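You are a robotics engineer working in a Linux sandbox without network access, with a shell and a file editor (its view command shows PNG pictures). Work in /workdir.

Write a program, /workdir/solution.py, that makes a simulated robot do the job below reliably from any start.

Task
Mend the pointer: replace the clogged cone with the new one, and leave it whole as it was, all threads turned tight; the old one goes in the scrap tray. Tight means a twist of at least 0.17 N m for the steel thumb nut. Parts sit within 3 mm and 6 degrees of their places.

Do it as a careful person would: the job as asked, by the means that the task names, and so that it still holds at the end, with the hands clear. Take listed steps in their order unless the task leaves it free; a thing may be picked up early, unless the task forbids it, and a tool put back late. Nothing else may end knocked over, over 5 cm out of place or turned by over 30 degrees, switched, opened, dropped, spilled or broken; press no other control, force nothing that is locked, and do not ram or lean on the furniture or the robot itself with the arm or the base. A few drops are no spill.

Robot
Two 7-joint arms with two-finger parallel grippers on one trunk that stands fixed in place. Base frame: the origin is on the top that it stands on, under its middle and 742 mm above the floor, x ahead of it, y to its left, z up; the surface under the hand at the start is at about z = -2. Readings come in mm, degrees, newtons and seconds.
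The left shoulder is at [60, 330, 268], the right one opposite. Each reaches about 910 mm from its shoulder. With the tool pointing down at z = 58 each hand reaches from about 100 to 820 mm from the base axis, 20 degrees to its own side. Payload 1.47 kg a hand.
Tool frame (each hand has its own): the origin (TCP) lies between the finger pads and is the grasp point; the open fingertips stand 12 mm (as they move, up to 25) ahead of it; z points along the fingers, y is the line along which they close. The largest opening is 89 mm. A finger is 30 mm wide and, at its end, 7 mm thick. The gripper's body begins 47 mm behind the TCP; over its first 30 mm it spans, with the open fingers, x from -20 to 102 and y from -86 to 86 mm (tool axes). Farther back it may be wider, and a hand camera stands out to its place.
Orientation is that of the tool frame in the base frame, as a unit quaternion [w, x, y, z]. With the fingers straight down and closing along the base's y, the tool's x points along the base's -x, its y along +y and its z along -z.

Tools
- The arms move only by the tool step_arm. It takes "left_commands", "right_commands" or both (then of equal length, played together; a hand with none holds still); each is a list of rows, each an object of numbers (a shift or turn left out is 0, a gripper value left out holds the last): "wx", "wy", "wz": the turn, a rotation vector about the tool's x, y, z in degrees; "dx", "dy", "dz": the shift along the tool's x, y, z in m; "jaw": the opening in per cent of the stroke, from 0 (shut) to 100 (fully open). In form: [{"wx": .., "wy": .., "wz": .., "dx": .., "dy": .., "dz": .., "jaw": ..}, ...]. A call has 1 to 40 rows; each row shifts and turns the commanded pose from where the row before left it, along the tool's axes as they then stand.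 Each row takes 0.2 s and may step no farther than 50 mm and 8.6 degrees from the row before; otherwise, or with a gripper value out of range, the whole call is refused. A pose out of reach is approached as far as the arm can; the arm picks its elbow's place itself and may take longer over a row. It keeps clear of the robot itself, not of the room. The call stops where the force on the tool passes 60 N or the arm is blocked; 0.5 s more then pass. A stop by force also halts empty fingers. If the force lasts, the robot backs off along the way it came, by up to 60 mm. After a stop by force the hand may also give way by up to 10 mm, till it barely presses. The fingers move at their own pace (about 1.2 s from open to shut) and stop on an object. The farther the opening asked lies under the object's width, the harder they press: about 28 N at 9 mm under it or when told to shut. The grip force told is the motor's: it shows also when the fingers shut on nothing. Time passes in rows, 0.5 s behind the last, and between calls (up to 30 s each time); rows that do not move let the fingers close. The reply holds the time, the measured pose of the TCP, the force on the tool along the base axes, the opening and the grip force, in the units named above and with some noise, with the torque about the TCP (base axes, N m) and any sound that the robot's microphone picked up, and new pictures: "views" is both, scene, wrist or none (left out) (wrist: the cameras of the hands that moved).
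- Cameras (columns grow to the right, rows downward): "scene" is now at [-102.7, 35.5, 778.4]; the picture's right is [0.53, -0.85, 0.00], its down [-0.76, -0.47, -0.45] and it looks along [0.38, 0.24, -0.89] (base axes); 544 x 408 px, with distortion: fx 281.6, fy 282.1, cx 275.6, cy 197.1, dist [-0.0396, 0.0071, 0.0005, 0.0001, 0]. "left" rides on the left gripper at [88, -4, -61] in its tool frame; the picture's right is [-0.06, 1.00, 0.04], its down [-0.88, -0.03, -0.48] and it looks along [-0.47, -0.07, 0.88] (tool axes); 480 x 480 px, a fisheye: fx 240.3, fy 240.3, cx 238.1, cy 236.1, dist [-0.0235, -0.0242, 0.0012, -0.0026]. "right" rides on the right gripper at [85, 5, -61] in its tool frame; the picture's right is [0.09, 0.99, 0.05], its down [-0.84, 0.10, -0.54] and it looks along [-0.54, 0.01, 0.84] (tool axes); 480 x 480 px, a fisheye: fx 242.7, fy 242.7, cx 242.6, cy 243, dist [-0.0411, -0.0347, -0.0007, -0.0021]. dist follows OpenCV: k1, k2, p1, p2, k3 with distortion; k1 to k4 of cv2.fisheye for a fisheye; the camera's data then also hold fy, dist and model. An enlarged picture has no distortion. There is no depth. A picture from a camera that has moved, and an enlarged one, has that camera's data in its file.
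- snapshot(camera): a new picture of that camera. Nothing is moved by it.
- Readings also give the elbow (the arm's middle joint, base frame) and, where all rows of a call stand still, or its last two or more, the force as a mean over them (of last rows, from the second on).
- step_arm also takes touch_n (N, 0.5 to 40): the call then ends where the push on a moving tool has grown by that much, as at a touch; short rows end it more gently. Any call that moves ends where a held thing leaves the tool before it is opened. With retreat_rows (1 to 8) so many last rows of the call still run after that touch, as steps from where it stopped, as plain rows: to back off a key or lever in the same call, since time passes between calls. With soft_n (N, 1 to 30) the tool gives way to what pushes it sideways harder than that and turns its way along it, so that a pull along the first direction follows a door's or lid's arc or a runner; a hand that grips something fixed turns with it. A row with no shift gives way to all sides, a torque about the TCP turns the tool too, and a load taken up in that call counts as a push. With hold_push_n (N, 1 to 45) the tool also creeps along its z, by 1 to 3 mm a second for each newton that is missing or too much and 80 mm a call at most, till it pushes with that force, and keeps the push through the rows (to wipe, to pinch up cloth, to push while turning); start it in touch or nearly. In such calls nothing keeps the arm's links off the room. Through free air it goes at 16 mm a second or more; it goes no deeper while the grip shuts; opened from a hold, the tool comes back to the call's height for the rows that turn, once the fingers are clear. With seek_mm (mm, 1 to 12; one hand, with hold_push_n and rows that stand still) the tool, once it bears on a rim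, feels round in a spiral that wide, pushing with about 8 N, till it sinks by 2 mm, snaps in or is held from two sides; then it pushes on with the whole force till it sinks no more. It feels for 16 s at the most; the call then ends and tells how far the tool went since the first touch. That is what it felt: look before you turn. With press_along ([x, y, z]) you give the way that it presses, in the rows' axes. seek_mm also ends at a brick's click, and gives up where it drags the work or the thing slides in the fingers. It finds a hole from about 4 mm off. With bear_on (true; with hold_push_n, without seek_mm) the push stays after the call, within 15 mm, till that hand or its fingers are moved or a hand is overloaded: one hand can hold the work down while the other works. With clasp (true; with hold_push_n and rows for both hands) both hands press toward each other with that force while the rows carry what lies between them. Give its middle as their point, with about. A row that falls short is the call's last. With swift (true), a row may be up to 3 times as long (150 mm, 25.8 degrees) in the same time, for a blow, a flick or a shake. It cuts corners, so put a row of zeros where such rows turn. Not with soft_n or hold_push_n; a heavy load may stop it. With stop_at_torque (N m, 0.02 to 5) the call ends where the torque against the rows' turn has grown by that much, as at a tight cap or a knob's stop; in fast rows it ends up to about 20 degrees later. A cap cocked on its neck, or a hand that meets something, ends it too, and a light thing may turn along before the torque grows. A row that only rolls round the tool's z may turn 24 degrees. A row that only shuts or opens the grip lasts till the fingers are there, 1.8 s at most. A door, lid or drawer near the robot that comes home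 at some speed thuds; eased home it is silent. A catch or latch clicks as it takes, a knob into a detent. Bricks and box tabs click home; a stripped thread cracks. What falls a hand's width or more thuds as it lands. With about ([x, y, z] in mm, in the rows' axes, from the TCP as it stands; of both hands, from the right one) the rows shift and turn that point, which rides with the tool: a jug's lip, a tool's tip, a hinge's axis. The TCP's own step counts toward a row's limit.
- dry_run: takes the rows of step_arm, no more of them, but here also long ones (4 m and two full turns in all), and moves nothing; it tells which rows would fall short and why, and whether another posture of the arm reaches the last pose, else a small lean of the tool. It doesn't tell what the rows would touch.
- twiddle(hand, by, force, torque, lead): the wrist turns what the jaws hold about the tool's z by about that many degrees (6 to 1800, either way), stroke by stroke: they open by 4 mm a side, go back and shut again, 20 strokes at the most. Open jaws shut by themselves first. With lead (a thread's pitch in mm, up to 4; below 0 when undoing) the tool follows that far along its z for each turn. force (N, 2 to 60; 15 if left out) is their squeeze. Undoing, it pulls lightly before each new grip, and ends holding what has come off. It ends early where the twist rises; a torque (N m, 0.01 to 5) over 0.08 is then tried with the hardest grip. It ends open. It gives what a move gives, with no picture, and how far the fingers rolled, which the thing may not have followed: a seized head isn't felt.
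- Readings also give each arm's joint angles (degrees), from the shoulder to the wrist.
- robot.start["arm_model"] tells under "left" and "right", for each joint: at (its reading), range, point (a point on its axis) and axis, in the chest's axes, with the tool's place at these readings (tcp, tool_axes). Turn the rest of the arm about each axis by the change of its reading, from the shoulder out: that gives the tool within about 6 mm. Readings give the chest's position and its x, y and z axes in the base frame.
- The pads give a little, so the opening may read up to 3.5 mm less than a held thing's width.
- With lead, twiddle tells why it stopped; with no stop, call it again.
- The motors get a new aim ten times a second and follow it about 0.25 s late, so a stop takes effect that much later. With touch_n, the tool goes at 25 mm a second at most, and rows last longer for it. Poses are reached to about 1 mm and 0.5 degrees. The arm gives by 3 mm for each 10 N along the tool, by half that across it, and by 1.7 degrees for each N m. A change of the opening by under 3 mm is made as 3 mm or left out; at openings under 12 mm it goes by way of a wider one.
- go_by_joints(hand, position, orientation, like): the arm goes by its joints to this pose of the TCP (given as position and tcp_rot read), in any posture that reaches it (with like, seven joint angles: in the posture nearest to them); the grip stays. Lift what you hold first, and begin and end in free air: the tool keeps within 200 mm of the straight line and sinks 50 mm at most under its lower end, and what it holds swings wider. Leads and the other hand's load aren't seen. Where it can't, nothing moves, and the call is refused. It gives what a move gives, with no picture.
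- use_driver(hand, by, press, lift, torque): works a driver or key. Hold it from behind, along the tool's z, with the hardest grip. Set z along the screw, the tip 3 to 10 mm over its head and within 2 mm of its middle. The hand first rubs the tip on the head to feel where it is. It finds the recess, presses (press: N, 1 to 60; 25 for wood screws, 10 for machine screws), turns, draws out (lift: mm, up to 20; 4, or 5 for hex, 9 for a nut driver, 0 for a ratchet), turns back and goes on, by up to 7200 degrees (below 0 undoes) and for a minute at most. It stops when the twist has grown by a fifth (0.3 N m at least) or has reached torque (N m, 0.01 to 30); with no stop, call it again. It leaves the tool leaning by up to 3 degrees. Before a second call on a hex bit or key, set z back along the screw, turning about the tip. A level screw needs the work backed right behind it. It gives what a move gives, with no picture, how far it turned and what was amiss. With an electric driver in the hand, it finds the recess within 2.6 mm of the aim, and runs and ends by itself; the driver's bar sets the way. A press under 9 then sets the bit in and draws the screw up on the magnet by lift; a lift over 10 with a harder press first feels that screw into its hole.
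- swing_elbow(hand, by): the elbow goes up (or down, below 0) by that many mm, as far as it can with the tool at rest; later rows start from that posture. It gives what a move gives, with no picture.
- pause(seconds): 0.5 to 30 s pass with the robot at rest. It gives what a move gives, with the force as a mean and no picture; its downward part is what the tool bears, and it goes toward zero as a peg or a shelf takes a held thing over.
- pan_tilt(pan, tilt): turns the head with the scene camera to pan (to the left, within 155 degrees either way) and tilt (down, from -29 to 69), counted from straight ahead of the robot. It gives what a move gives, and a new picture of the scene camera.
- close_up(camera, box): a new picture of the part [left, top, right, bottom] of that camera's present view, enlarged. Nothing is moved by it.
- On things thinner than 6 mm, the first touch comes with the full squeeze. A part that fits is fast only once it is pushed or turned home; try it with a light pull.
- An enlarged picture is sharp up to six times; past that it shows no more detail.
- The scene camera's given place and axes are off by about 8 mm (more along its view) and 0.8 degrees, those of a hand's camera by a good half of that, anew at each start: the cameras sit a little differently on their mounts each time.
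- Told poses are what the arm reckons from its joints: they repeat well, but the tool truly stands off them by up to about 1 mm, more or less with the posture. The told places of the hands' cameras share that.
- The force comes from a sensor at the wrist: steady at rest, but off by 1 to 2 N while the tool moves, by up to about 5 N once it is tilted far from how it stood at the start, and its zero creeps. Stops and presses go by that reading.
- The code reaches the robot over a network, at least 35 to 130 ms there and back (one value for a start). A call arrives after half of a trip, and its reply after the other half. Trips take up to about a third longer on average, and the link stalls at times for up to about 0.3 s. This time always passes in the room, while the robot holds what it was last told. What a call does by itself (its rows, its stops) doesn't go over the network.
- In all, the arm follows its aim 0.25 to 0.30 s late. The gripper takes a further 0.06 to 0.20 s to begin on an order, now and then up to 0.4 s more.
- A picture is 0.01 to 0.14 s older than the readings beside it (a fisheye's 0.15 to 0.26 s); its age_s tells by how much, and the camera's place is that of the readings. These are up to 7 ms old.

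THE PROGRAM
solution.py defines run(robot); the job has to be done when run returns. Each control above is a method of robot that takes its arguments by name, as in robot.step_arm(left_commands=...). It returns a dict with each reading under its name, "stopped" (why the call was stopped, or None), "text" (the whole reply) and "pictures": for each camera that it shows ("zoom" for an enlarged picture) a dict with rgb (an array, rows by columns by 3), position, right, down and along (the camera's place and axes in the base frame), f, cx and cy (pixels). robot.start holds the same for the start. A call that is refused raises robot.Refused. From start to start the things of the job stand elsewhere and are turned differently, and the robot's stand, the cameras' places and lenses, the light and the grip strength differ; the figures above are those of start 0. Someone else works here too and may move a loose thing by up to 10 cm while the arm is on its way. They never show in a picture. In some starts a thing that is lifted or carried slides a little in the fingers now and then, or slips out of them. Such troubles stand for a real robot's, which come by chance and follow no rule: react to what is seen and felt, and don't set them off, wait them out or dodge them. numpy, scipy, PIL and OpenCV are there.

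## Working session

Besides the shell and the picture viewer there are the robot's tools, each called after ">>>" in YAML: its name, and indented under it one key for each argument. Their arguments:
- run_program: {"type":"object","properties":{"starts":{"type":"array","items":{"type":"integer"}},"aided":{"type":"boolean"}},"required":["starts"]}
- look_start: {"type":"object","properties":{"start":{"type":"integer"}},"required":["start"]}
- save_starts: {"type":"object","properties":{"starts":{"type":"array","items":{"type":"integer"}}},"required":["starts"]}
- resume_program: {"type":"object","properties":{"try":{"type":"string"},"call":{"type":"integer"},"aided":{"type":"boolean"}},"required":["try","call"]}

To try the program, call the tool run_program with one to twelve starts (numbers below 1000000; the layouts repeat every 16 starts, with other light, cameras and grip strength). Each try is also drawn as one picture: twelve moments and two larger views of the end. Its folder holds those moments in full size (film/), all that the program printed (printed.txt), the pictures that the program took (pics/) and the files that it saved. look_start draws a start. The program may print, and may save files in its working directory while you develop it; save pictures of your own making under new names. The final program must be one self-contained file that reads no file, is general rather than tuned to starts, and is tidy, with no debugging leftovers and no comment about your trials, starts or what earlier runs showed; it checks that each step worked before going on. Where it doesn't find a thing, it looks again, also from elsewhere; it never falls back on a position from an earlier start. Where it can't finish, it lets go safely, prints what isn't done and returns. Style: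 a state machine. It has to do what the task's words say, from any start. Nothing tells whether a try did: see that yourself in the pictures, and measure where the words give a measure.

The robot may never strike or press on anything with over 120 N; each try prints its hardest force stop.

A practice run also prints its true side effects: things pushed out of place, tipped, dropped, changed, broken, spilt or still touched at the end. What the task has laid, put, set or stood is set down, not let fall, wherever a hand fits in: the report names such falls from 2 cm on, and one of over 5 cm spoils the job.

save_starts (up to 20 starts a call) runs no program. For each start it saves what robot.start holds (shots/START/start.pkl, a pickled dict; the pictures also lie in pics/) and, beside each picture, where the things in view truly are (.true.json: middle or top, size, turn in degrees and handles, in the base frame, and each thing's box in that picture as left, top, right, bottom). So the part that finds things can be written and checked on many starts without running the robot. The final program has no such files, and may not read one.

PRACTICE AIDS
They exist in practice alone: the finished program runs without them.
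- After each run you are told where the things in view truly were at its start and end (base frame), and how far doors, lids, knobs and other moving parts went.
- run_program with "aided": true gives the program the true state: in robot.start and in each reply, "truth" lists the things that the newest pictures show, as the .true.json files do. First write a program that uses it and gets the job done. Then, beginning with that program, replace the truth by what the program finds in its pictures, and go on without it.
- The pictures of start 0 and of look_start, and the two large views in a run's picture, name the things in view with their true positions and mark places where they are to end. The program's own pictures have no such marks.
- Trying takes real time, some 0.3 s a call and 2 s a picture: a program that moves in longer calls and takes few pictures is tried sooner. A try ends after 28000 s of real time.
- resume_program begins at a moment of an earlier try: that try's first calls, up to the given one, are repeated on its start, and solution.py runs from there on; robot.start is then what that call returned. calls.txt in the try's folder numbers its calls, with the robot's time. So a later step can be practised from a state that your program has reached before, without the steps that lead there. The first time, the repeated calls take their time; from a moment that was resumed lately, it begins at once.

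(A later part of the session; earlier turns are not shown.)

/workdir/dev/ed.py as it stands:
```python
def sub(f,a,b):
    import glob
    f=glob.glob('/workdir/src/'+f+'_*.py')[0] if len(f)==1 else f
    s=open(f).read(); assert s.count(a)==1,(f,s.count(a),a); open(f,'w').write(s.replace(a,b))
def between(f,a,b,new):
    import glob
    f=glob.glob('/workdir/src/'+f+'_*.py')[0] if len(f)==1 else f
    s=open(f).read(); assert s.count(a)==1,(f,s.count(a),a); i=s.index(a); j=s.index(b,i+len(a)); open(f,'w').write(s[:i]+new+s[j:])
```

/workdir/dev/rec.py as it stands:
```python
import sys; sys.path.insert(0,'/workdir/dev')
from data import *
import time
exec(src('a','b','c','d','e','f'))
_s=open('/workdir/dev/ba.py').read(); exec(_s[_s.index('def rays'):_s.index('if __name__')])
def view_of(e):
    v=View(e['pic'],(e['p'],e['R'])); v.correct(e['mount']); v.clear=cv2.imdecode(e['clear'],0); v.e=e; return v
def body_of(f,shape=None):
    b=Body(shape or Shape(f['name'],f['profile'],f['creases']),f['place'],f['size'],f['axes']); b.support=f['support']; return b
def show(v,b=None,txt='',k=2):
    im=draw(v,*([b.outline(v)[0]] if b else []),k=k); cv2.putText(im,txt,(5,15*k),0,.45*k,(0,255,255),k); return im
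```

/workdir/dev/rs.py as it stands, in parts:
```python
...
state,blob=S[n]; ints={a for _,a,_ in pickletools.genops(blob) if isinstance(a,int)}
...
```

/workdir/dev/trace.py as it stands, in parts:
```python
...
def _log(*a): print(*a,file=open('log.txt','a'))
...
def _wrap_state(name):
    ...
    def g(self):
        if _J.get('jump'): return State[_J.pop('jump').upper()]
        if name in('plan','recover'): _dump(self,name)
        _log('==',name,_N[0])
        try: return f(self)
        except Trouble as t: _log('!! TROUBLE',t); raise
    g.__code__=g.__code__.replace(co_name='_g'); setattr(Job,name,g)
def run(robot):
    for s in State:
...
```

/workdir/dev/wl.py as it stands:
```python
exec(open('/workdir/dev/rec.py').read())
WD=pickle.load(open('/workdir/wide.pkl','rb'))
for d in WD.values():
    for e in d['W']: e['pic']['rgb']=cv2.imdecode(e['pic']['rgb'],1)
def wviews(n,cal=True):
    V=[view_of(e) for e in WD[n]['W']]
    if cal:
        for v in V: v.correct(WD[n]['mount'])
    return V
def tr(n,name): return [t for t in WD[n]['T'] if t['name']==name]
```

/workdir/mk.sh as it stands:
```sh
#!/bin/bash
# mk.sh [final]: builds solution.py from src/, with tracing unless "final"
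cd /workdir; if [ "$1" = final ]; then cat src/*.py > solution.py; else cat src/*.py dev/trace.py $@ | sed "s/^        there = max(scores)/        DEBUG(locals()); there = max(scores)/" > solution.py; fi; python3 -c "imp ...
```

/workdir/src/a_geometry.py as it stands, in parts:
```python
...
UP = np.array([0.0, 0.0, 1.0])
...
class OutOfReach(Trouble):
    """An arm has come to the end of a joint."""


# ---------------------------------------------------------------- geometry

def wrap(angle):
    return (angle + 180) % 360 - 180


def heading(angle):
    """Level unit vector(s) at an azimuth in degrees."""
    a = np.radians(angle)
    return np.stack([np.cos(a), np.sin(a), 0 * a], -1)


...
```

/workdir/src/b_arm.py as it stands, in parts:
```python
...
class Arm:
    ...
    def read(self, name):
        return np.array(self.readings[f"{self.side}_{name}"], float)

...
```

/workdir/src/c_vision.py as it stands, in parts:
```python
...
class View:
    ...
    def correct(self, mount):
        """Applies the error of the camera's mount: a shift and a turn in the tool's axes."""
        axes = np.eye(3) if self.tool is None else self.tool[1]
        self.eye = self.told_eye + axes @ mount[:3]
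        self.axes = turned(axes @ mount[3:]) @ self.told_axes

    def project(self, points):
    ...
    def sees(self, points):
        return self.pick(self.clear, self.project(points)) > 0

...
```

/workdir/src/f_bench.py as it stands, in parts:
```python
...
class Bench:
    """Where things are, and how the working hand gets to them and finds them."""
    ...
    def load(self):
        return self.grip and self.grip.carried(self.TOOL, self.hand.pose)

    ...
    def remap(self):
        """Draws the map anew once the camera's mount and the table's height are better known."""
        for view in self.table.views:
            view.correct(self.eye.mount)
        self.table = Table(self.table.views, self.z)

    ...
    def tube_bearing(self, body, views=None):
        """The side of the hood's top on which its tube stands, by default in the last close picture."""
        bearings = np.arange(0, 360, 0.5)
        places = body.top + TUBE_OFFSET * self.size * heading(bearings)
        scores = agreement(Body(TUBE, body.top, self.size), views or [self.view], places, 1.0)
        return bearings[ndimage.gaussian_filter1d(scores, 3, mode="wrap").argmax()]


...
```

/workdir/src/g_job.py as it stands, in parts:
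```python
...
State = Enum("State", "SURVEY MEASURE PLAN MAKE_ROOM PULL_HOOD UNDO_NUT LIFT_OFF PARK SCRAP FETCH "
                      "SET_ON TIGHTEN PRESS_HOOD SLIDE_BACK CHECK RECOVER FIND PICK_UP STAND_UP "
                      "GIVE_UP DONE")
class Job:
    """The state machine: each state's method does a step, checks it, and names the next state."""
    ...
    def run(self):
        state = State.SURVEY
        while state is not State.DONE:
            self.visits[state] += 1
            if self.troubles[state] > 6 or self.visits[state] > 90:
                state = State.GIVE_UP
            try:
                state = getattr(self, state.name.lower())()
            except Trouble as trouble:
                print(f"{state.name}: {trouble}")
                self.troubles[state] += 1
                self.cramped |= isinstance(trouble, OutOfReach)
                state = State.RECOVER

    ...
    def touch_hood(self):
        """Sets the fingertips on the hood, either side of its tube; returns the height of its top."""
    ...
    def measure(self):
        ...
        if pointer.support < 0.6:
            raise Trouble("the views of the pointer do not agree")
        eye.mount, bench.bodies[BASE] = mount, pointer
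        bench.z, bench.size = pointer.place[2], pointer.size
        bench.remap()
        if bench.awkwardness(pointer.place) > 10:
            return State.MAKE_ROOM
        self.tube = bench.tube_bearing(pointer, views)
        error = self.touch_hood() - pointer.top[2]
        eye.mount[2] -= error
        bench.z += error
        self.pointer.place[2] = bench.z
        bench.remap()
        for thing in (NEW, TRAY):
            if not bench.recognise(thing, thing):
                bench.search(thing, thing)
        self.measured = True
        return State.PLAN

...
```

View /tmp/a.png

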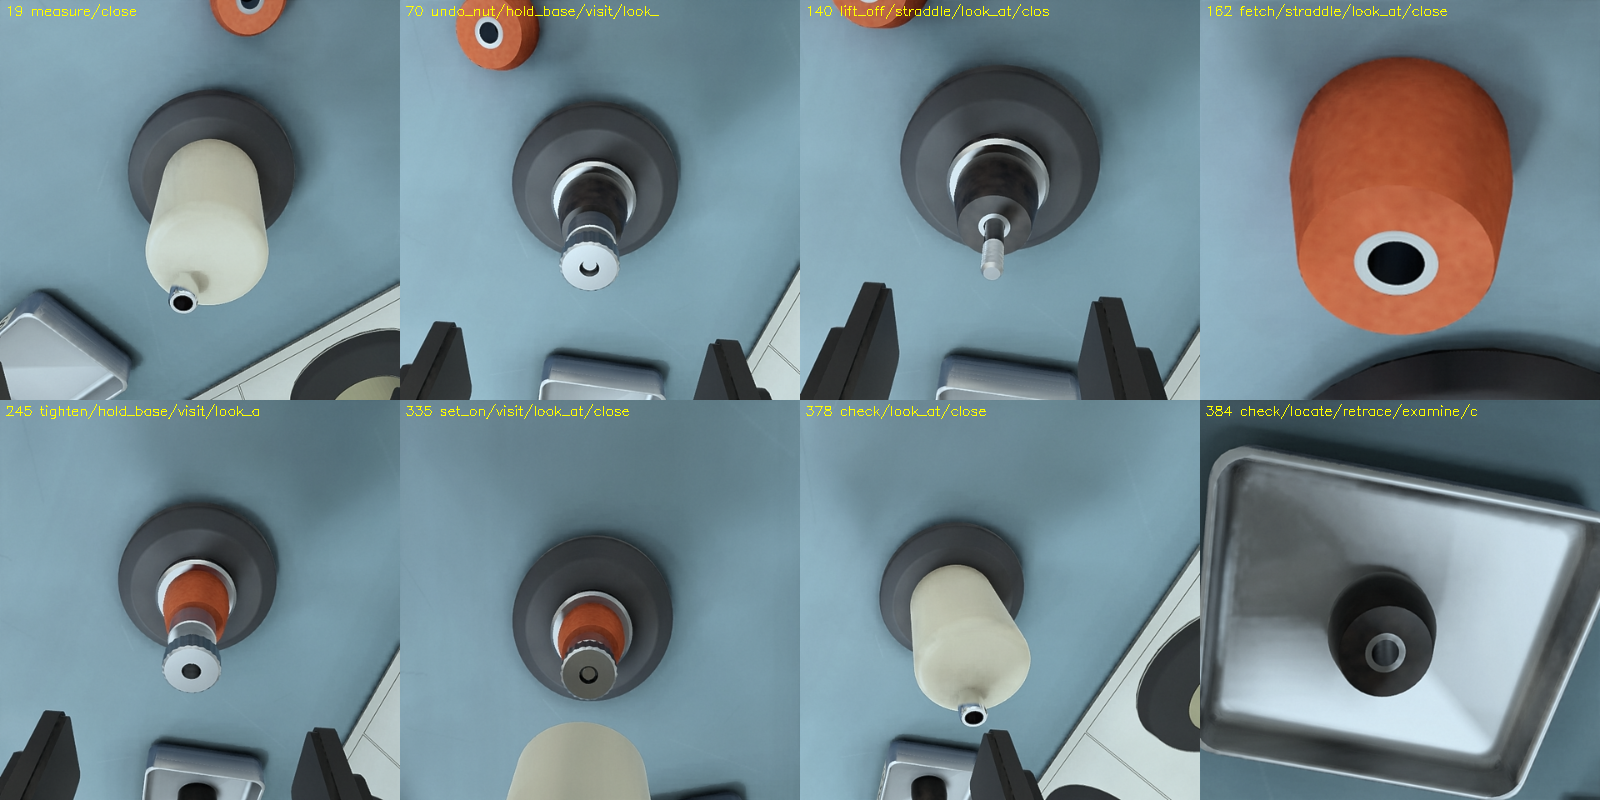

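```bash
cd /workdir && cat > /tmp/t2.py <<'E'
exec(open('/workdir/dev/wl.py').read())
ims=[]
for n in (2,7,13,14,110,109):
    t=tr(n,'leaflet')[0]; c=np.array(t['centre']); yaw=t['yaw']
    right=heading(yaw); back=heading(yaw+90); up=UP*np.cos(np.radians(18))+back*np.sin(np.radians(18))
    u,v=np.meshgrid(np.linspace(-200,200,520),np.linspace(150,-150,390))
    P=c+u[...,None]*right+v[...,None]*up
    V=wviews(n); best=max(V,key=lambda w:w.sees(P[::10,::10]).mean())
    ims.append(cv2.remap(best.picture['rgb'],np.float32(best.project(P)),None,cv2.INTER_CUBIC)[...,::-1])
cv2.imwrite('/tmp/a.png',np.vstack([np.hstack(ims[:3]),np.hstack(ims[3:])]))
E
python3 /tmp/t2.py; ls runs/00[1-3]*/pics | head -40 | tr '\n' ' '
```

```text
runs/002_start0/pics: 000_left.json 000_left.png 000_right.json 000_right.png 000_scene.json 000_scene.png 001_zoom.json 001_zoom.png 002_zoom.json 002_zoom.png 003_zoom.json 003_zoom.png 004_zoom.json 004_zoom.png 005_zoom.json 005_zoom.png 006_zoom.json 006_zoom.png 007_zoom.json 007_zoom.png  runs/003_start0/pics: 000_left.json 000_left.png 000_right.json 000_right.png 000_scene.json 000_scene.png 003_left.json 003_left.png 004_zoom.json 004_zoom.png 008_left.json 008_left.png 009_zoom.json 009_zoom.png 010_left.json 010_left.png 019_left.json 
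```

View /tmp/a.png

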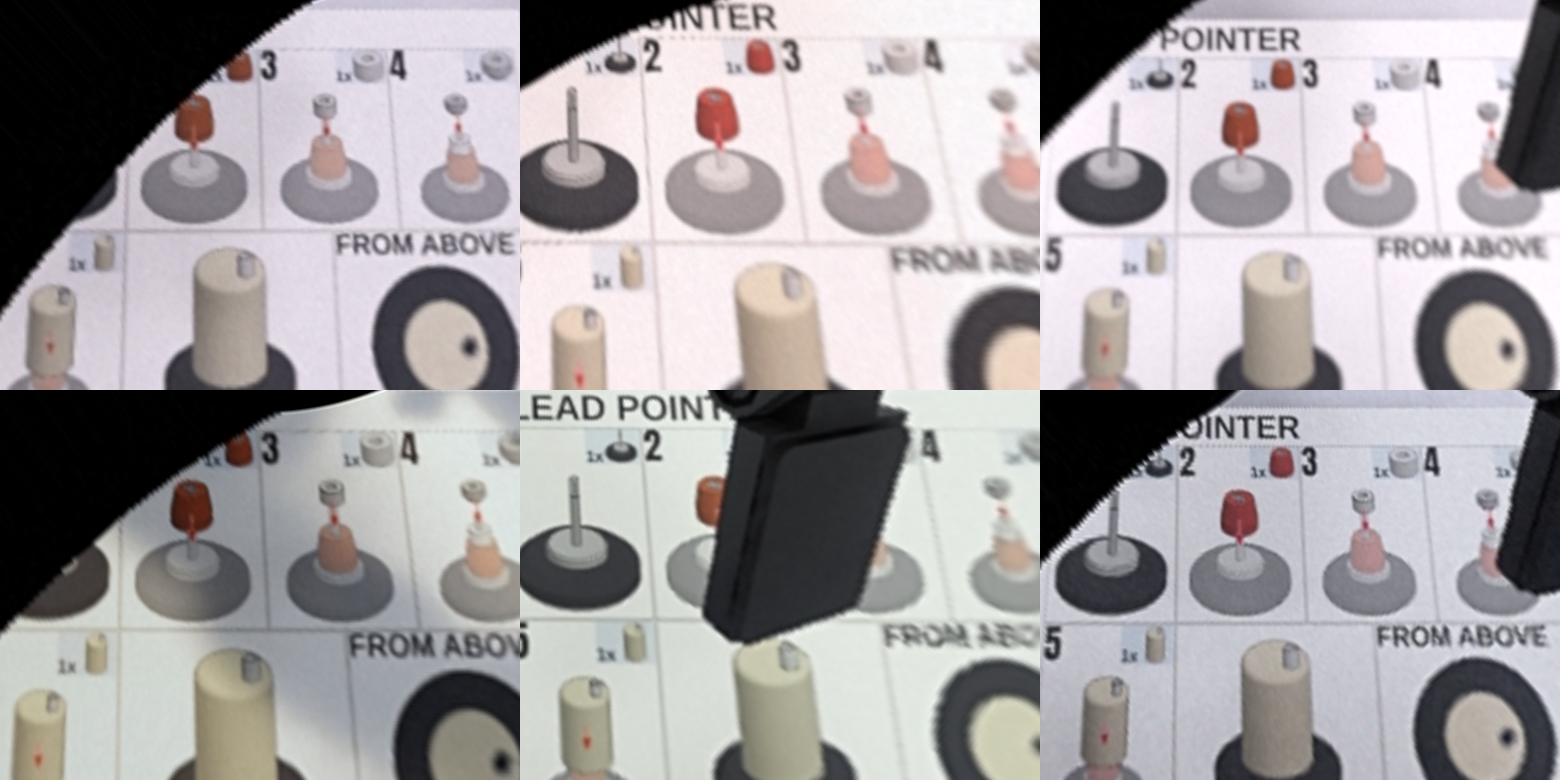

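```bash
cd /workdir && dev/hy 058 059; for r in 059_start152 057_start120 057_start115 059_start153; do echo $r; awk '/^[0-9]+ t/{last=$1" "$4} /TRUE pointer (base|hood)/{split($0,a,"]"); split(a[2],b," "); k=$3; if(b[1]!=p[k]) {printf "%s %s %s; ", last, k, b[1]}; p[k]=b[1]}' runs/$r/log.txt | sed -E 's#([a-z_]+)/[a-z_/]*/([a-z_]+) #\1/\2 #g' | cut -c1-1300; echo; done
```

```text
058 113(L1): h+0 b-1 | 128(L0): h-2 b-1 | 133(L5): h+0 b+1 | 134(L6): h-1 b+0 | 135(L7): h+0 b-1 | 139(L11): h-1 b-1 | 141(L13): h-1 b-1 | 143(L15): h-1 b+0
059 146(L2): h-2 b+0 | 147(L3): h+0 b+0 | 148(L4): h+0 b+1 | 152(L8): h+0 b-3 | 153(L9): h-3 b+0 | 154(L10): h+0 b+2 | 156(L12): h-1 b+0 | 158(L14): h-1 b+0
059_start152
1 survey/move hood -106.0; 1 survey/move base -106.0; 60 pull_hood/withdraw hood -107.0; 84 undo_nut/move base -107.0; 262 tighten/apply base -108.0; 308 tighten base -109.0; 345 set_on/glide hood -106.0; 

057_start120
1 survey/move hood -106.0; 1 survey/move base -106.0; 60 pull_hood/withdraw hood -107.0; 62 park/glide hood -106.0; 86 undo_nut base -107.0; 289 tighten base -108.0; 347 tighten base -109.0; 372 set_on/glide hood -105.0; 

057_start115
1 survey/move hood -104.0; 1 survey/move base -104.0; 51 pull_hood/set_jaws hood -105.0; 51 pull_hood/set_jaws base -105.0; 55 pull_hood/press hood -104.0; 55 pull_hood/press base -104.0; 58 pull_hood/press hood -105.0; 61 pull_hood/move hood -104.0; 62 pull_hood/withdraw hood -105.0; 88 undo_nut base -105.0; 278 tighten base -106.0; 333 tighten base -107.0; 372 set_on/glide hood -107.0; 

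059_start153
1 survey/move hood -72.0; 1 survey/move base -72.0; 59 pull_hood/move hood -71.0; 64 park/glide hood -72.0; 406 set_on/glide hood -74.0; 428 press_hood/press hood -75.0; 
```

```bash
cd /workdir && cat > /tmp/t3.py <<'E'
exec(open('/workdir/dev/rec.py').read())
import glob
o=[]
for d in sorted(glob.glob('/workdir/runs/05[5-9]*')):
    D=pickle.load(open(d+'/data.pkl','rb'))
    def V(e):
        e=dict(e); e['pic']={**e['pic'],'rgb':cv2.imdecode(e['pic']['rgb'],1)}; return view_of(e)
    P=[e for e in D if e['tag'].startswith('press_hood/touch')]
    if not P: continue
    b=Bench.__new__(Bench); b.size=P[0]['size']
    M=[e for e in D if e['tag']=='measure/close'][-7:]
    mt=[e for e in D if e['tag'].startswith('measure/touch')][0]['mount']
    MV=[V(e) for e in M]; [v.correct(mt) for v in MV]
    t0=b.tube_bearing(body_of(M[0]['fits'][-1]),MV)
    t1=b.tube_bearing(body_of(P[0]['fits'][-1]),[V(P[0])])
    ty=lambda e:[t['yaw'] for t in e['truth'] if t['name']=='pointer hood'][0]
    o.append('%s seen %+.1f true %+.0f'%(d.split('start')[-1],wrap(t1-t0),ty(P[0])-ty(M[0])))
print(' | '.join(o))
E
python3 /tmp/t3.py
```

```text
100 seen +0.0 true +1 | 104 seen +0.5 true +2 | 107 seen -4.5 true +2 | 109 seen -1.0 true +0 | 110 seen -2.0 true -1 | 98 seen -2.0 true +2 | 103 seen -3.0 true +0 | 104 seen -2.0 true +2 | 105 seen -3.0 true +0 | 120 seen -1.5 true +0 | 98 seen -3.0 true +0 | 113 seen +1.5 true +0 | 115 seen -3.0 true -3 | 120 seen -0.5 true +1 | 122 seen +1.0 true +2 | 124 seen -2.0 true -1 | 113 seen +0.5 true -1 | 128 seen -2.0 true -2 | 133 seen -1.0 true +0 | 134 seen -0.5 true -1 | 135 seen -1.5 true +0 | 139 seen -1.5 true -1 | 141 seen -3.0 true -1 | 143 seen -3.0 true -1 | 146 seen -2.5 true -2 | 147 seen -2.5 true +0 | 148 seen -2.0 true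 +0 | 152 seen -1.5 true +0 | 153 seen -3.5 true -2 | 154 seen +0.0 true +0 | 156 seen -2.0 true -1 | 158 seen -1.0 true -1
```

```bash
cd /workdir && python3 - <<'E'
exec(open('dev/ed.py').read())
sub('a','''    """An arm has come to the end of a joint."""
''','''    """An arm has come to the end of a joint."""


FAULTS = Trouble, LookupError, ValueError, cv2.error      # also from pictures that make no sense
''')
sub('g','''            if self.troubles[state] > 6 or''','''            if self.troubles[state] > 9 or''')
sub('g','''            except Trouble as trouble:
                print(f"{state.name}''','''            except FAULTS as trouble:
                print(f"{state.name}''')
sub('g','''            except Trouble as trouble:
                print(f"GIVE_UP''','''            except FAULTS as trouble:
                print(f"GIVE_UP''')
sub('g','''        self.touch_hood()
        tare, start''','''        self.touch_hood()
        turn = wrap(self.bench.tube_bearing(self.pointer) - self.tube)
        if abs(turn) > 7 and self.visits[State.PRESS_HOOD] < 3:
            return State.PULL_HOOD
        tare, start''')
sub('dev/trace.py','''        except Trouble as t: _log('!! TROUBLE',t); raise
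''','''        except Trouble as t: _log('!! TROUBLE',t); raise
        except Exception as t: _log('!! TROUBLE BUG',traceback.format_exc()); print('BUG'); raise
''')
open('dev/twisted.py','w').write('''
_wy0=Job.wished_yaw
def _wy(self):
    w=_wy0(self)
    return w+14 if w is not None and self.tight and not self.visits[State.PRESS_HOOD] else w
Job.wished_yaw=_wy
''')
E
cat dev/rs.py; cat dev/drop.py; grep -n '^== ' runs/059_start148/log.txt | tail -9 | tr '\n' ' '
```

```text
# rs.py RUN CALL [patch files]: builds solution.py to resume that run at that call
import sys,pickle,zlib,base64,os,pickletools
S,V=pickle.load(open('/workdir/runs/%s/snap.pkl'%sys.argv[1],'rb')); n=int(sys.argv[2])
if n not in S: print(sorted(S)); sys.exit(1)
state,blob=S[n]; ints={a for _,a,_ in pickletools.genops(blob) if isinstance(a,int)}
open('/tmp/resume.py','w').write('_RESUME=%r\n'%base64.b64encode(zlib.compress(pickle.dumps((n,state,blob,{k:v for k,v in V.items() if k in ints})))))
os.system('/workdir/mk.sh /tmp/resume.py '+' '.join(sys.argv[3:])); print(state,os.path.getsize('/workdir/solution.py'))
# injects drops at random rows while an upright part is carried
import random
_play0=Arm.play; _DR={'left':3,'next':None}
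def _play(self,rows,**o):
    job=_J['job']; b=job.bench
    if self.side=='left' and b.grip and _DR['left'] and not _DR.get('busy') and b.load.tilt<8 and not job.holder.bearing:
        if _DR['next'] is None: _DR.setdefault('rng',random.Random(str(self.robot.start['pictures']['left']['position'])+SALT)); _DR['next']=_DR['rng'].randrange(3,150)
        k=_DR['next']
        if k<len(rows):
            _DR.update(busy=1,next=None,left=_DR['left']-1)
            _play0(self,rows[:k]+[{}],**o); self.resync(); _log('INJECT drop',b.grip.shape.name,b.load.bottom,'from base %.0f'%apart(b.load.bottom,job.pointer.place))
            self.play([self.jaw_row(job.gripped+4),{},{}]); self.set_jaws(job.gripped-12); _DR['busy']=0; raise Trouble('dropped')
        _DR['next']-=len(rows)
    return _play0(self,rows,**o)
Arm.play=_play; SALT='a'
389:== tighten 242 600:== plan 323 601:== fetch 323 613:== plan 333 614:== set_on 333 637:== plan 347 638:== press_hood 347 671:== plan 375 672:== check 375 
```

```bash
cd /workdir && python3 dev/rs.py 059_start148 323 dev/twisted.py
```

```text
1958 solution.py
plan 1974915
```

>>> resume_program:
  try: "059_start148"
  call: 323
  aided: true

```text
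start 148: the program ran to its end; ended at 744 s after 104 calls; force stops 0; side effects: none; picture: runs/060_start148/film.png
truly, at the start (base frame, mm): new cone middle [298.0, 454.0, 9.0], turned -47.0 degrees; pointer hood middle [344.0, 374.0, 58.0], turned -87.0 degrees; scrap tray top [350.0, 169.0, -2.0], turned -97.0 degrees; tone block middle [362.0, 33.0, 5.0], turned -98.0 degrees; tone block middle [381.0, -87.0, 5.0], turned 20.0 degrees; leaflet middle [575.0, 301.0, 136.0], turned -99.0 degrees; scrap tray middle [350.0, 169.0, 8.0], turned -97.0 degrees; pointer base middle [344.0, 374.0, 36.0], turned -87.0 degrees; tone block middle [261.0, 66.0, 5.0], turned -94.0 degrees; tone block middle [390.0, -198.0, 5.0], turned -148.0 degrees; tone scale frame middle [237.0, -138.0, 1.0], turned -113.0 degrees; tone block middle [337.0, -309.0, 5.0], turned -99.0 degrees
truly, at the end (base frame, mm): new cone middle [344.0, 375.0, 37.0], turned -67.0 degrees; pointer hood middle [344.0, 375.0, 58.0], turned -88.0 degrees; clogged cone middle [351.0, 169.0, 13.0], turned -123.0 degrees; scrap tray top [350.0, 169.0, -2.0], turned -97.0 degrees; scrap tray middle [350.0, 169.0, 8.0], turned -97.0 degrees; tone block middle [261.0, 66.0, 5.0], turned -94.0 degrees; tone block middle [362.0, 33.0, 5.0], turned -98.0 degrees; pointer base middle [344.0, 375.0, 36.0], turned -86.0 degrees; leaflet middle [575.0, 301.0, 136.0], turned -99.0 degrees; tone block middle [381.0, -87.0, 5.0], turned 20.0 degrees; tone block middle [337.0, -309.0, 5.0], turned -99.0 degrees; tone block middle [390.0, -198.0, 5.0], turned -148.0 degrees; tone scale frame middle [237.0, -138.0, 1.0], turned -113.0 degrees; tone block middle [255.0, -387.0, 5.0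], turned -110.0 degrees; tone block middle [161.0, -371.0, 5.0], turned -34.0 degrees
The pointer is mended, and the clogged cone is in the scrap tray.
```

```bash
cd /workdir && grep -E '^==|TROUBLE|heard' runs/060*/log.txt | sed -E 's/.*(heard.*)/\1/' | tr '\n' ' '; grep 'TRUE pointer hood' runs/060*/log.txt | awk -F']' '{split($2,a," "); if(a[1]!=p) printf "%s ",a[1]; p=a[1]}'; sed -i "s/SALT='a'/SALT='b'/" dev/drop.py; ./mk.sh dev/drop.py
```

```text
== plan 323 == fetch 323 == plan 333 == set_on 333 heard: snap == plan 347 == press_hood 347 == pull_hood 352 heard: pop == plan 379 == set_on 379 heard: snap == plan 393 == press_hood 393 == plan 418 == check 418 -87.0 -73.0 -87.0 -88.0 -87.0 -88.0 1966 solution.py
```

>>> run_program:
  starts: [160,162,167,168,171,173]
  aided: true

```text
start 160: the program ran to its end; ended at 944 s after 553 calls; force stops 1, the hardest at 60 N; side effects: none; picture: runs/061_start160/film.png
truly, at the start (base frame, mm): new cone middle [395.0, 313.0, 13.0], turned -89.0 degrees; pointer hood middle [286.0, 278.0, 64.0], turned -79.0 degrees; scrap tray top [244.0, 101.0, 2.0], turned -144.0 degrees; tone block middle [346.0, -69.0, 8.0], turned -69.0 degrees; leaflet middle [533.0, 368.0, 122.0], turned -96.0 degrees; scrap tray middle [244.0, 101.0, 11.0], turned -144.0 degrees; tone block middle [202.0, -23.0, 8.0], turned -79.0 degrees; tone block middle [387.0, -159.0, 8.0], turned 0.0 degrees; pointer base middle [286.0, 278.0, 41.0], turned -79.0 degrees; tone block middle [368.0, -241.0, 8.0], turned 175.0 degrees
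truly, at the end (base frame, mm): pointer hood middle [286.0, 279.0, 64.0], turned -81.0 degrees; clogged cone middle [279.0, 93.0, 19.0], turned -149.0 degrees; scrap tray top [247.0, 98.0, 2.0], turned -145.0 degrees; scrap tray middle [247.0, 98.0, 11.0], turned -145.0 degrees; tone block middle [202.0, -23.0, 8.0], turned -79.0 degrees; pointer base middle [286.0, 279.0, 41.0], turned -80.0 degrees; tone block middle [346.0, -69.0, 8.0], turned -69.0 degrees; tone block middle [368.0, -241.0, 8.0], turned 175.0 degrees; tone block middle [387.0, -159.0, 8.0], turned 0.0 degrees; tone block middle [304.0, -341.0, 8.0], turned -57.0 degrees; tone scale frame middle [218.0, -230.0, 5.0], turned -96.0 degrees; leaflet middle [533.0, 368.0, 122.0], turned -96.0 degrees; tone block middle [240.0, -431.0, 8.0], turned -154.0 degrees
PARK: dropped
PICK_UP: the fingers met something on their way round the collar
PICK_UP: the fingers met something on their way round the collar
SCRAP: dropped
SET_ON: dropped
The nut is tightened with 0.33 N m.
The pointer is mended, and the clogged cone is in the scrap tray.

start 162: the program ran to its end; ended at 623 s after 369 calls; force stops 0; side effects: none; picture: runs/061_start162/film.png
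truly, at the start (base frame, mm): new cone middle [438.0, 402.0, 7.0], turned 175.0 degrees; pointer hood middle [366.0, 259.0, 59.0], turned -117.0 degrees; scrap tray top [406.0, 104.0, -5.0], turned -117.0 degrees; tone block middle [418.0, -28.0, 2.0], turned -99.0 degrees; scrap tray middle [406.0, 104.0, 4.0], turned -117.0 degrees; tone block middle [294.0, -17.0, 2.0], turned -58.0 degrees; leaflet middle [642.0, 167.0, 122.0], turned -107.0 degrees; tone block middle [457.0, -147.0, 2.0], turned -50.0 degrees; pointer base middle [366.0, 259.0, 36.0], turned -117.0 degrees; tone scale frame middle [252.0, -238.0, -1.0], turned -103.0 degrees
truly, at the end (base frame, mm): new cone middle [366.0, 260.0, 36.0], turned 151.0 degrees; pointer hood middle [366.0, 260.0, 59.0], turned -119.0 degrees; clogged cone middle [405.0, 107.0, 10.0], turned -137.0 degrees; scrap tray top [406.0, 104.0, -5.0], turned -117.0 degrees; scrap tray middle [406.0, 104.0, 4.0], turned -117.0 degrees; pointer base middle [366.0, 260.0, 36.0], turned -117.0 degrees; tone block middle [418.0, -28.0, 2.0], turned -99.0 degrees; tone block middle [294.0, -17.0, 2.0], turned -58.0 degrees; leaflet middle [642.0, 167.0, 122.0], turned -107.0 degrees; tone block middle [457.0, -147.0, 2.0], turned -50.0 degrees; tone block middle [337.0, -286.0, 2.0], turned 149.0 degrees; tone block middle [348.0, -423.0, 2.0], turned -72.0 degrees; tone scale frame middle [252.0, -238.0, -1.0], turned -103.0 degrees; tone block middle [229.0, -488.0, 2.0], turned -83.0 degrees
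PARK: dropped
PARK: dropped
PARK: dropped
The nut is tightened with 0.32 N m.
The pointer is mended, and the clogged cone is in the scrap tray.

start 167: the program ran to its end; ended at 806 s after 475 calls; force stops 0; side effects: none; picture: runs/061_start167/film.png
truly, at the start (base frame, mm): new cone middle [168.0, 189.0, 10.0], turned -133.0 degrees; pointer hood middle [304.0, 74.0, 62.0], turned -103.0 degrees; scrap tray top [324.0, 287.0, -2.0], turned 82.0 degrees; leaflet middle [569.0, 84.0, 136.0], turned -94.0 degrees; scrap tray middle [324.0, 287.0, 7.0], turned 82.0 degrees; tone block middle [336.0, -134.0, 6.0], turned -112.0 degrees; pointer base middle [304.0, 74.0, 39.0], turned -103.0 degrees; tone block middle [400.0, -257.0, 6.0], turned 33.0 degrees; tone block middle [244.0, -134.0, 6.0], turned -38.0 degrees
truly, at the end (base frame, mm): new cone middle [304.0, 76.0, 40.0], turned -133.0 degrees; clamp collar middle [304.0, 76.0, 63.0], turned -96.0 degrees; steel thumb nut middle [304.0, 77.0, 78.0], turned 82.0 degrees; pointer hood middle [304.0, 77.0, 62.0], turned -103.0 degrees; clogged cone middle [326.0, 286.0, 14.0], turned 164.0 degrees; scrap tray top [324.0, 287.0, -2.0], turned 82.0 degrees; scrap tray middle [324.0, 287.0, 7.0], turned 82.0 degrees; pointer base middle [304.0, 77.0, 39.0], turned -104.0 degrees; tone block middle [400.0, -257.0, 6.0], turned 33.0 degrees; leaflet middle [569.0, 84.0, 136.0], turned -94.0 degrees; tone block middle [425.0, -387.0, 6.0], turned 172.0 degrees; tone block middle [336.0, -134.0, 6.0], turned -112.0 degrees; tone scale frame middle [293.0, -430.0, 2.0], turned -97.0 degrees; tone block middle [244.0, -134.0, 6.0], turned -38.0 degrees; tone block middle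 [403.0, -481.0, 6.0], turned -63.0 degrees
SCRAP: dropped
FETCH: the fingers met something on their way round the clogged cone
FETCH: the fingers met something on their way round the clogged cone
SET_ON: dropped
FETCH: the nut is no longer under the hand
FETCH: the nut is not seen at its place
SET_ON: dropped
The nut is tightened with 0.30 N m.
The pointer is mended, and the clogged cone is in the scrap tray.

start 168: the program ran to its end; ended at 675 s after 398 calls; force stops 0; side effects: none; picture: runs/061_start168/film.png
truly, at the start (base frame, mm): new cone middle [165.0, 199.0, 7.0], turned -40.0 degrees; pointer hood middle [260.0, 39.0, 56.0], turned -106.0 degrees; scrap tray top [214.0, -116.0, -4.0], turned -118.0 degrees; leaflet middle [504.0, -16.0, 131.0], turned -93.0 degrees; tone block middle [293.0, -208.0, 3.0], turned -81.0 degrees; tone block middle [393.0, -336.0, 3.0], turned 21.0 degrees; pointer base middle [260.0, 39.0, 34.0], turned -106.0 degrees; scrap tray middle [214.0, -116.0, 6.0], turned -118.0 degrees; tone block middle [218.0, -241.0, 3.0], turned -122.0 degrees
truly, at the end (base frame, mm): new cone middle [163.0, 198.0, 7.0], turned -39.0 degrees; steel thumb nut middle [260.0, 40.0, 71.0], turned -106.0 degrees; pointer hood middle [210.0, 200.0, 18.0], turned 29.0 degrees; clogged cone middle [260.0, 40.0, 35.0], turned -106.0 degrees; scrap tray top [214.0, -116.0, -4.0], turned -118.0 degrees; tone block middle [393.0, -336.0, 3.0], turned 21.0 degrees; pointer base middle [260.0, 40.0, 34.0], turned -106.0 degrees; tone block middle [293.0, -208.0, 3.0], turned -81.0 degrees; leaflet middle [504.0, -16.0, 131.0], turned -93.0 degrees; tone block middle [218.0, -241.0, 3.0], turned -122.0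 degrees; tone block middle [307.0, -446.0, 3.0], turned 155.0 degrees; scrap tray middle [214.0, -116.0, 6.0], turned -118.0 degrees; tone scale frame middle [200.0, -459.0, -1.0], turned -103.0 degrees
PARK: dropped
STAND_UP: the left hand was stopped: stopped in row 5 (left hand): the arm was blocked (forearm on something outside); the commanded pose is now the measured one
RECOVER: the left hand was stopped: stopped in row 5 (left hand): the held thing left the tool; the commanded pose is now the measured one
STAND_UP: the hood did not come down where it should
STAND_UP: the hood did not come down where it should
STAND_UP: the hood did not come down where it should
STAND_UP: the left hand was stopped: stopped in row 10 (left hand): the held thing left the tool; the commanded pose is now the measured one
STAND_UP: the left hand was stopped: stopped in row 32 (left hand): the held thing left the tool; the commanded pose is now the measured one
PICK_UP: the fingers met something on their way round the hood
PICK_UP: the left hand cannot reach its aim
PICK_UP: the left hand cannot reach its aim
PICK_UP: the left hand cannot reach its aim
PICK_UP: the left hand cannot reach its aim
PICK_UP: the left hand cannot reach its aim
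PICK_UP: the left hand cannot reach its aim
PICK_UP: the left hand cannot reach its aim
PICK_UP: the left hand cannot reach its aim
PICK_UP: the left hand cannot reach its aim
Not done: the clogged cone into the scrap tray; the new cone on; the collar on; the nut on; the hood on; the nut tight; the hood pressed home; the last look.

start 171: the program ran to its end; ended at 773 s after 416 calls; force stops 0; side effects: none; picture: runs/061_start171/film.png
truly, at the start (base frame, mm): new cone middle [21.0, 185.0, 12.0], turned 45.0 degrees; pointer hood middle [188.0, 185.0, 62.0], turned -76.0 degrees; scrap tray top [212.0, 45.0, 0.0], turned -103.0 degrees; leaflet middle [415.0, 282.0, 134.0], turned -96.0 degrees; tone block middle [313.0, -82.0, 8.0], turned -66.0 degrees; scrap tray middle [212.0, 45.0, 10.0], turned -103.0 degrees; tone block middle [201.0, -92.0, 8.0], turned -134.0 degrees; tone block middle [382.0, -193.0, 8.0], turned -28.0 degrees; pointer base middle [188.0, 185.0, 40.0], turned -76.0 degrees
truly, at the end (base frame, mm): new cone middle [188.0, 185.0, 40.0], turned 132.0 degrees; pointer hood middle [188.0, 185.0, 62.0], turned -77.0 degrees; clogged cone middle [212.0, 45.0, 15.0], turned -72.0 degrees; scrap tray top [212.0, 45.0, 0.0], turned -103.0 degrees; scrap tray middle [212.0, 45.0, 10.0], turned -103.0 degrees; pointer base middle [188.0, 185.0, 40.0], turned -76.0 degrees; tone block middle [201.0, -92.0, 8.0], turned -134.0 degrees; tone block middle [313.0, -82.0, 8.0], turned -66.0 degrees; leaflet middle [415.0, 282.0, 134.0], turned -96.0 degrees; tone block middle [382.0, -193.0, 8.0], turned -28.0 degrees; tone block middle [317.0, -322.0, 8.0], turned 178.0 degrees; tone block middle [313.0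, -416.0, 8.0], turned -67.0 degrees; tone scale frame middle [204.0, -297.0, 4.0], turned -87.0 degrees; tone block middle [297.0, -495.0, 8.0], turned -116.0 degrees
PARK: dropped
PARK: dropped
PARK: dropped
The nut is tightened with 0.32 N m.
The pointer is mended, and the clogged cone is in the scrap tray.

start 173: the program ran to its end; ended at 772 s after 446 calls; force stops 0; side effects: none; picture: runs/061_start173/film.png
truly, at the start (base frame, mm): new cone middle [184.0, 437.0, 12.0], turned 109.0 degrees; pointer hood middle [303.0, 324.0, 65.0], turned -101.0 degrees; scrap tray top [273.0, 182.0, 0.0], turned -91.0 degrees; tone block middle [389.0, 57.0, 7.0], turned -152.0 degrees; tone block middle [385.0, -65.0, 7.0], turned -9.0 degrees; tone block middle [282.0, 39.0, 7.0], turned -78.0 degrees; tone block middle [430.0, -134.0, 7.0], turned -173.0 degrees; scrap tray middle [273.0, 182.0, 9.0], turned -91.0 degrees; leaflet middle [575.0, 415.0, 120.0], turned -88.0 degrees; tone scale frame middle [269.0, -157.0, 3.0], turned -103.0 degrees; pointer base middle [303.0, 324.0, 41.0], turned -101.0 degrees; tone block middle [386.0, -315.0, 7.0], turned -126.0 degrees
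truly, at the end (base frame, mm): new cone middle [304.0, 326.0, 42.0], turned 83.0 degrees; clamp collar middle [304.0, 326.0, 65.0], turned -102.0 degrees; steel thumb nut middle [304.0, 326.0, 81.0], turned 73.0 degrees; pointer hood middle [304.0, 326.0, 65.0], turned -105.0 degrees; clogged cone middle [276.0, 182.0, 16.0], turned -135.0 degrees; scrap tray top [273.0, 182.0, 0.0], turned -91.0 degrees; scrap tray middle [273.0, 182.0, 9.0], turned -91.0 degrees; pointer base middle [304.0, 326.0, 41.0], turned -102.0 degrees; tone block middle [282.0, 39.0, 7.0], turned -78.0 degrees; tone block middle [389.0, 57.0, 7.0], turned -152.0 degrees; tone block middle [385.0, -65.0, 7.0], turned -9.0 degrees; tone block middle [386.0, -315.0, 7.0], turned -126.0 degrees; tone block middle [351.0, -398.0, 7.0], turned -98.0 degrees; tone block middle [430.0, -134.0, 7.0], turned -173.0 degrees; tone block middle [248.0, -348.0, 7.0], turned -14.0 degrees; tone scale frame middle [269.0, -157.0, 3.0], turned -103.0 degrees
PARK: dropped
RECOVER: dropped
PARK: dropped
The nut is tightened with 0.34 N m.
The pointer is mended, and the clogged cone is in the scrap tray.
```

```bash
cd /workdir && dev/sm 061 | grep -v '^  ' | cut -c1-400; grep INJECT runs/061*/log.txt | sed -E 's/ +/ /g; s#runs/061_start##; s#/log.txt:INJECT drop##' | tr '\n' ';'
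```

```text
160 L0 extra recover pick_up recover find pick_up recover find pick_up stand_up recover find pick_up stand_up recover find recover find recover find | pop 0.9 snap -0.5
162 L2 extra recover recover park park recover park | pop -17.1 snap 18.7
167 L7 extra recover recover recover scrap find park fetch recover find fetch fetch recover fetch recover find fetch recover find fetch | pop -15.9 snap 23.9
168 L8 extra recover pick_up stand_up recover find pick_up stand_up recover recover find pick_up stand_up recover stand_up recover stand_up recover stand_up recover find pick_up stand_up recover find pick_up recover find pick_up recover pick_up recover pick_up recover pick_up recover pick_up recover pick_up recover pick_up recover pick_up recover pick_up recover give_up recover | pop -19.2 snap 22
171 L11 extra recover recover park recover park park | pop -3.1 snap 10.4
173 L13 extra recover recover pick_up stand_up recover find pick_up stand_up recover find recover find find | pop -5.2 snap -1.7
160 collar [293.86 265.83 103.82] from base 15;160 clogged cone [242.88 136.92 59.16] from base 148;160 collar [286.78 279.41 83.03] from base 2;162 hood [320.08 374.73 -8.74] from base 125;162 hood [319.58 375.85 1.64] from base 126;162 collar [470.67 329.79 -8.88] from base 126;167 clogged cone [309.71 157.06 65.53] from base 82;167 new cone [303.1 74.65 73.44] from base 1;167 nut [303.09 75.27 99.26] from base 1;168 hood [266.22 66.23 112.65] from base 28;171 hood [244.39 299.6 2.39] from base 128;171 nut [199.94 465.48 -2.78] from base 281;171 nut [200.06 465.17 1.9 ] from base 281;173 hood [350.15 435.18 -2.13] from base 122;173 hood [349.86 435.26 53.73] from base 122;173 nut [345.89 378.19 36.62] from base 68;
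```

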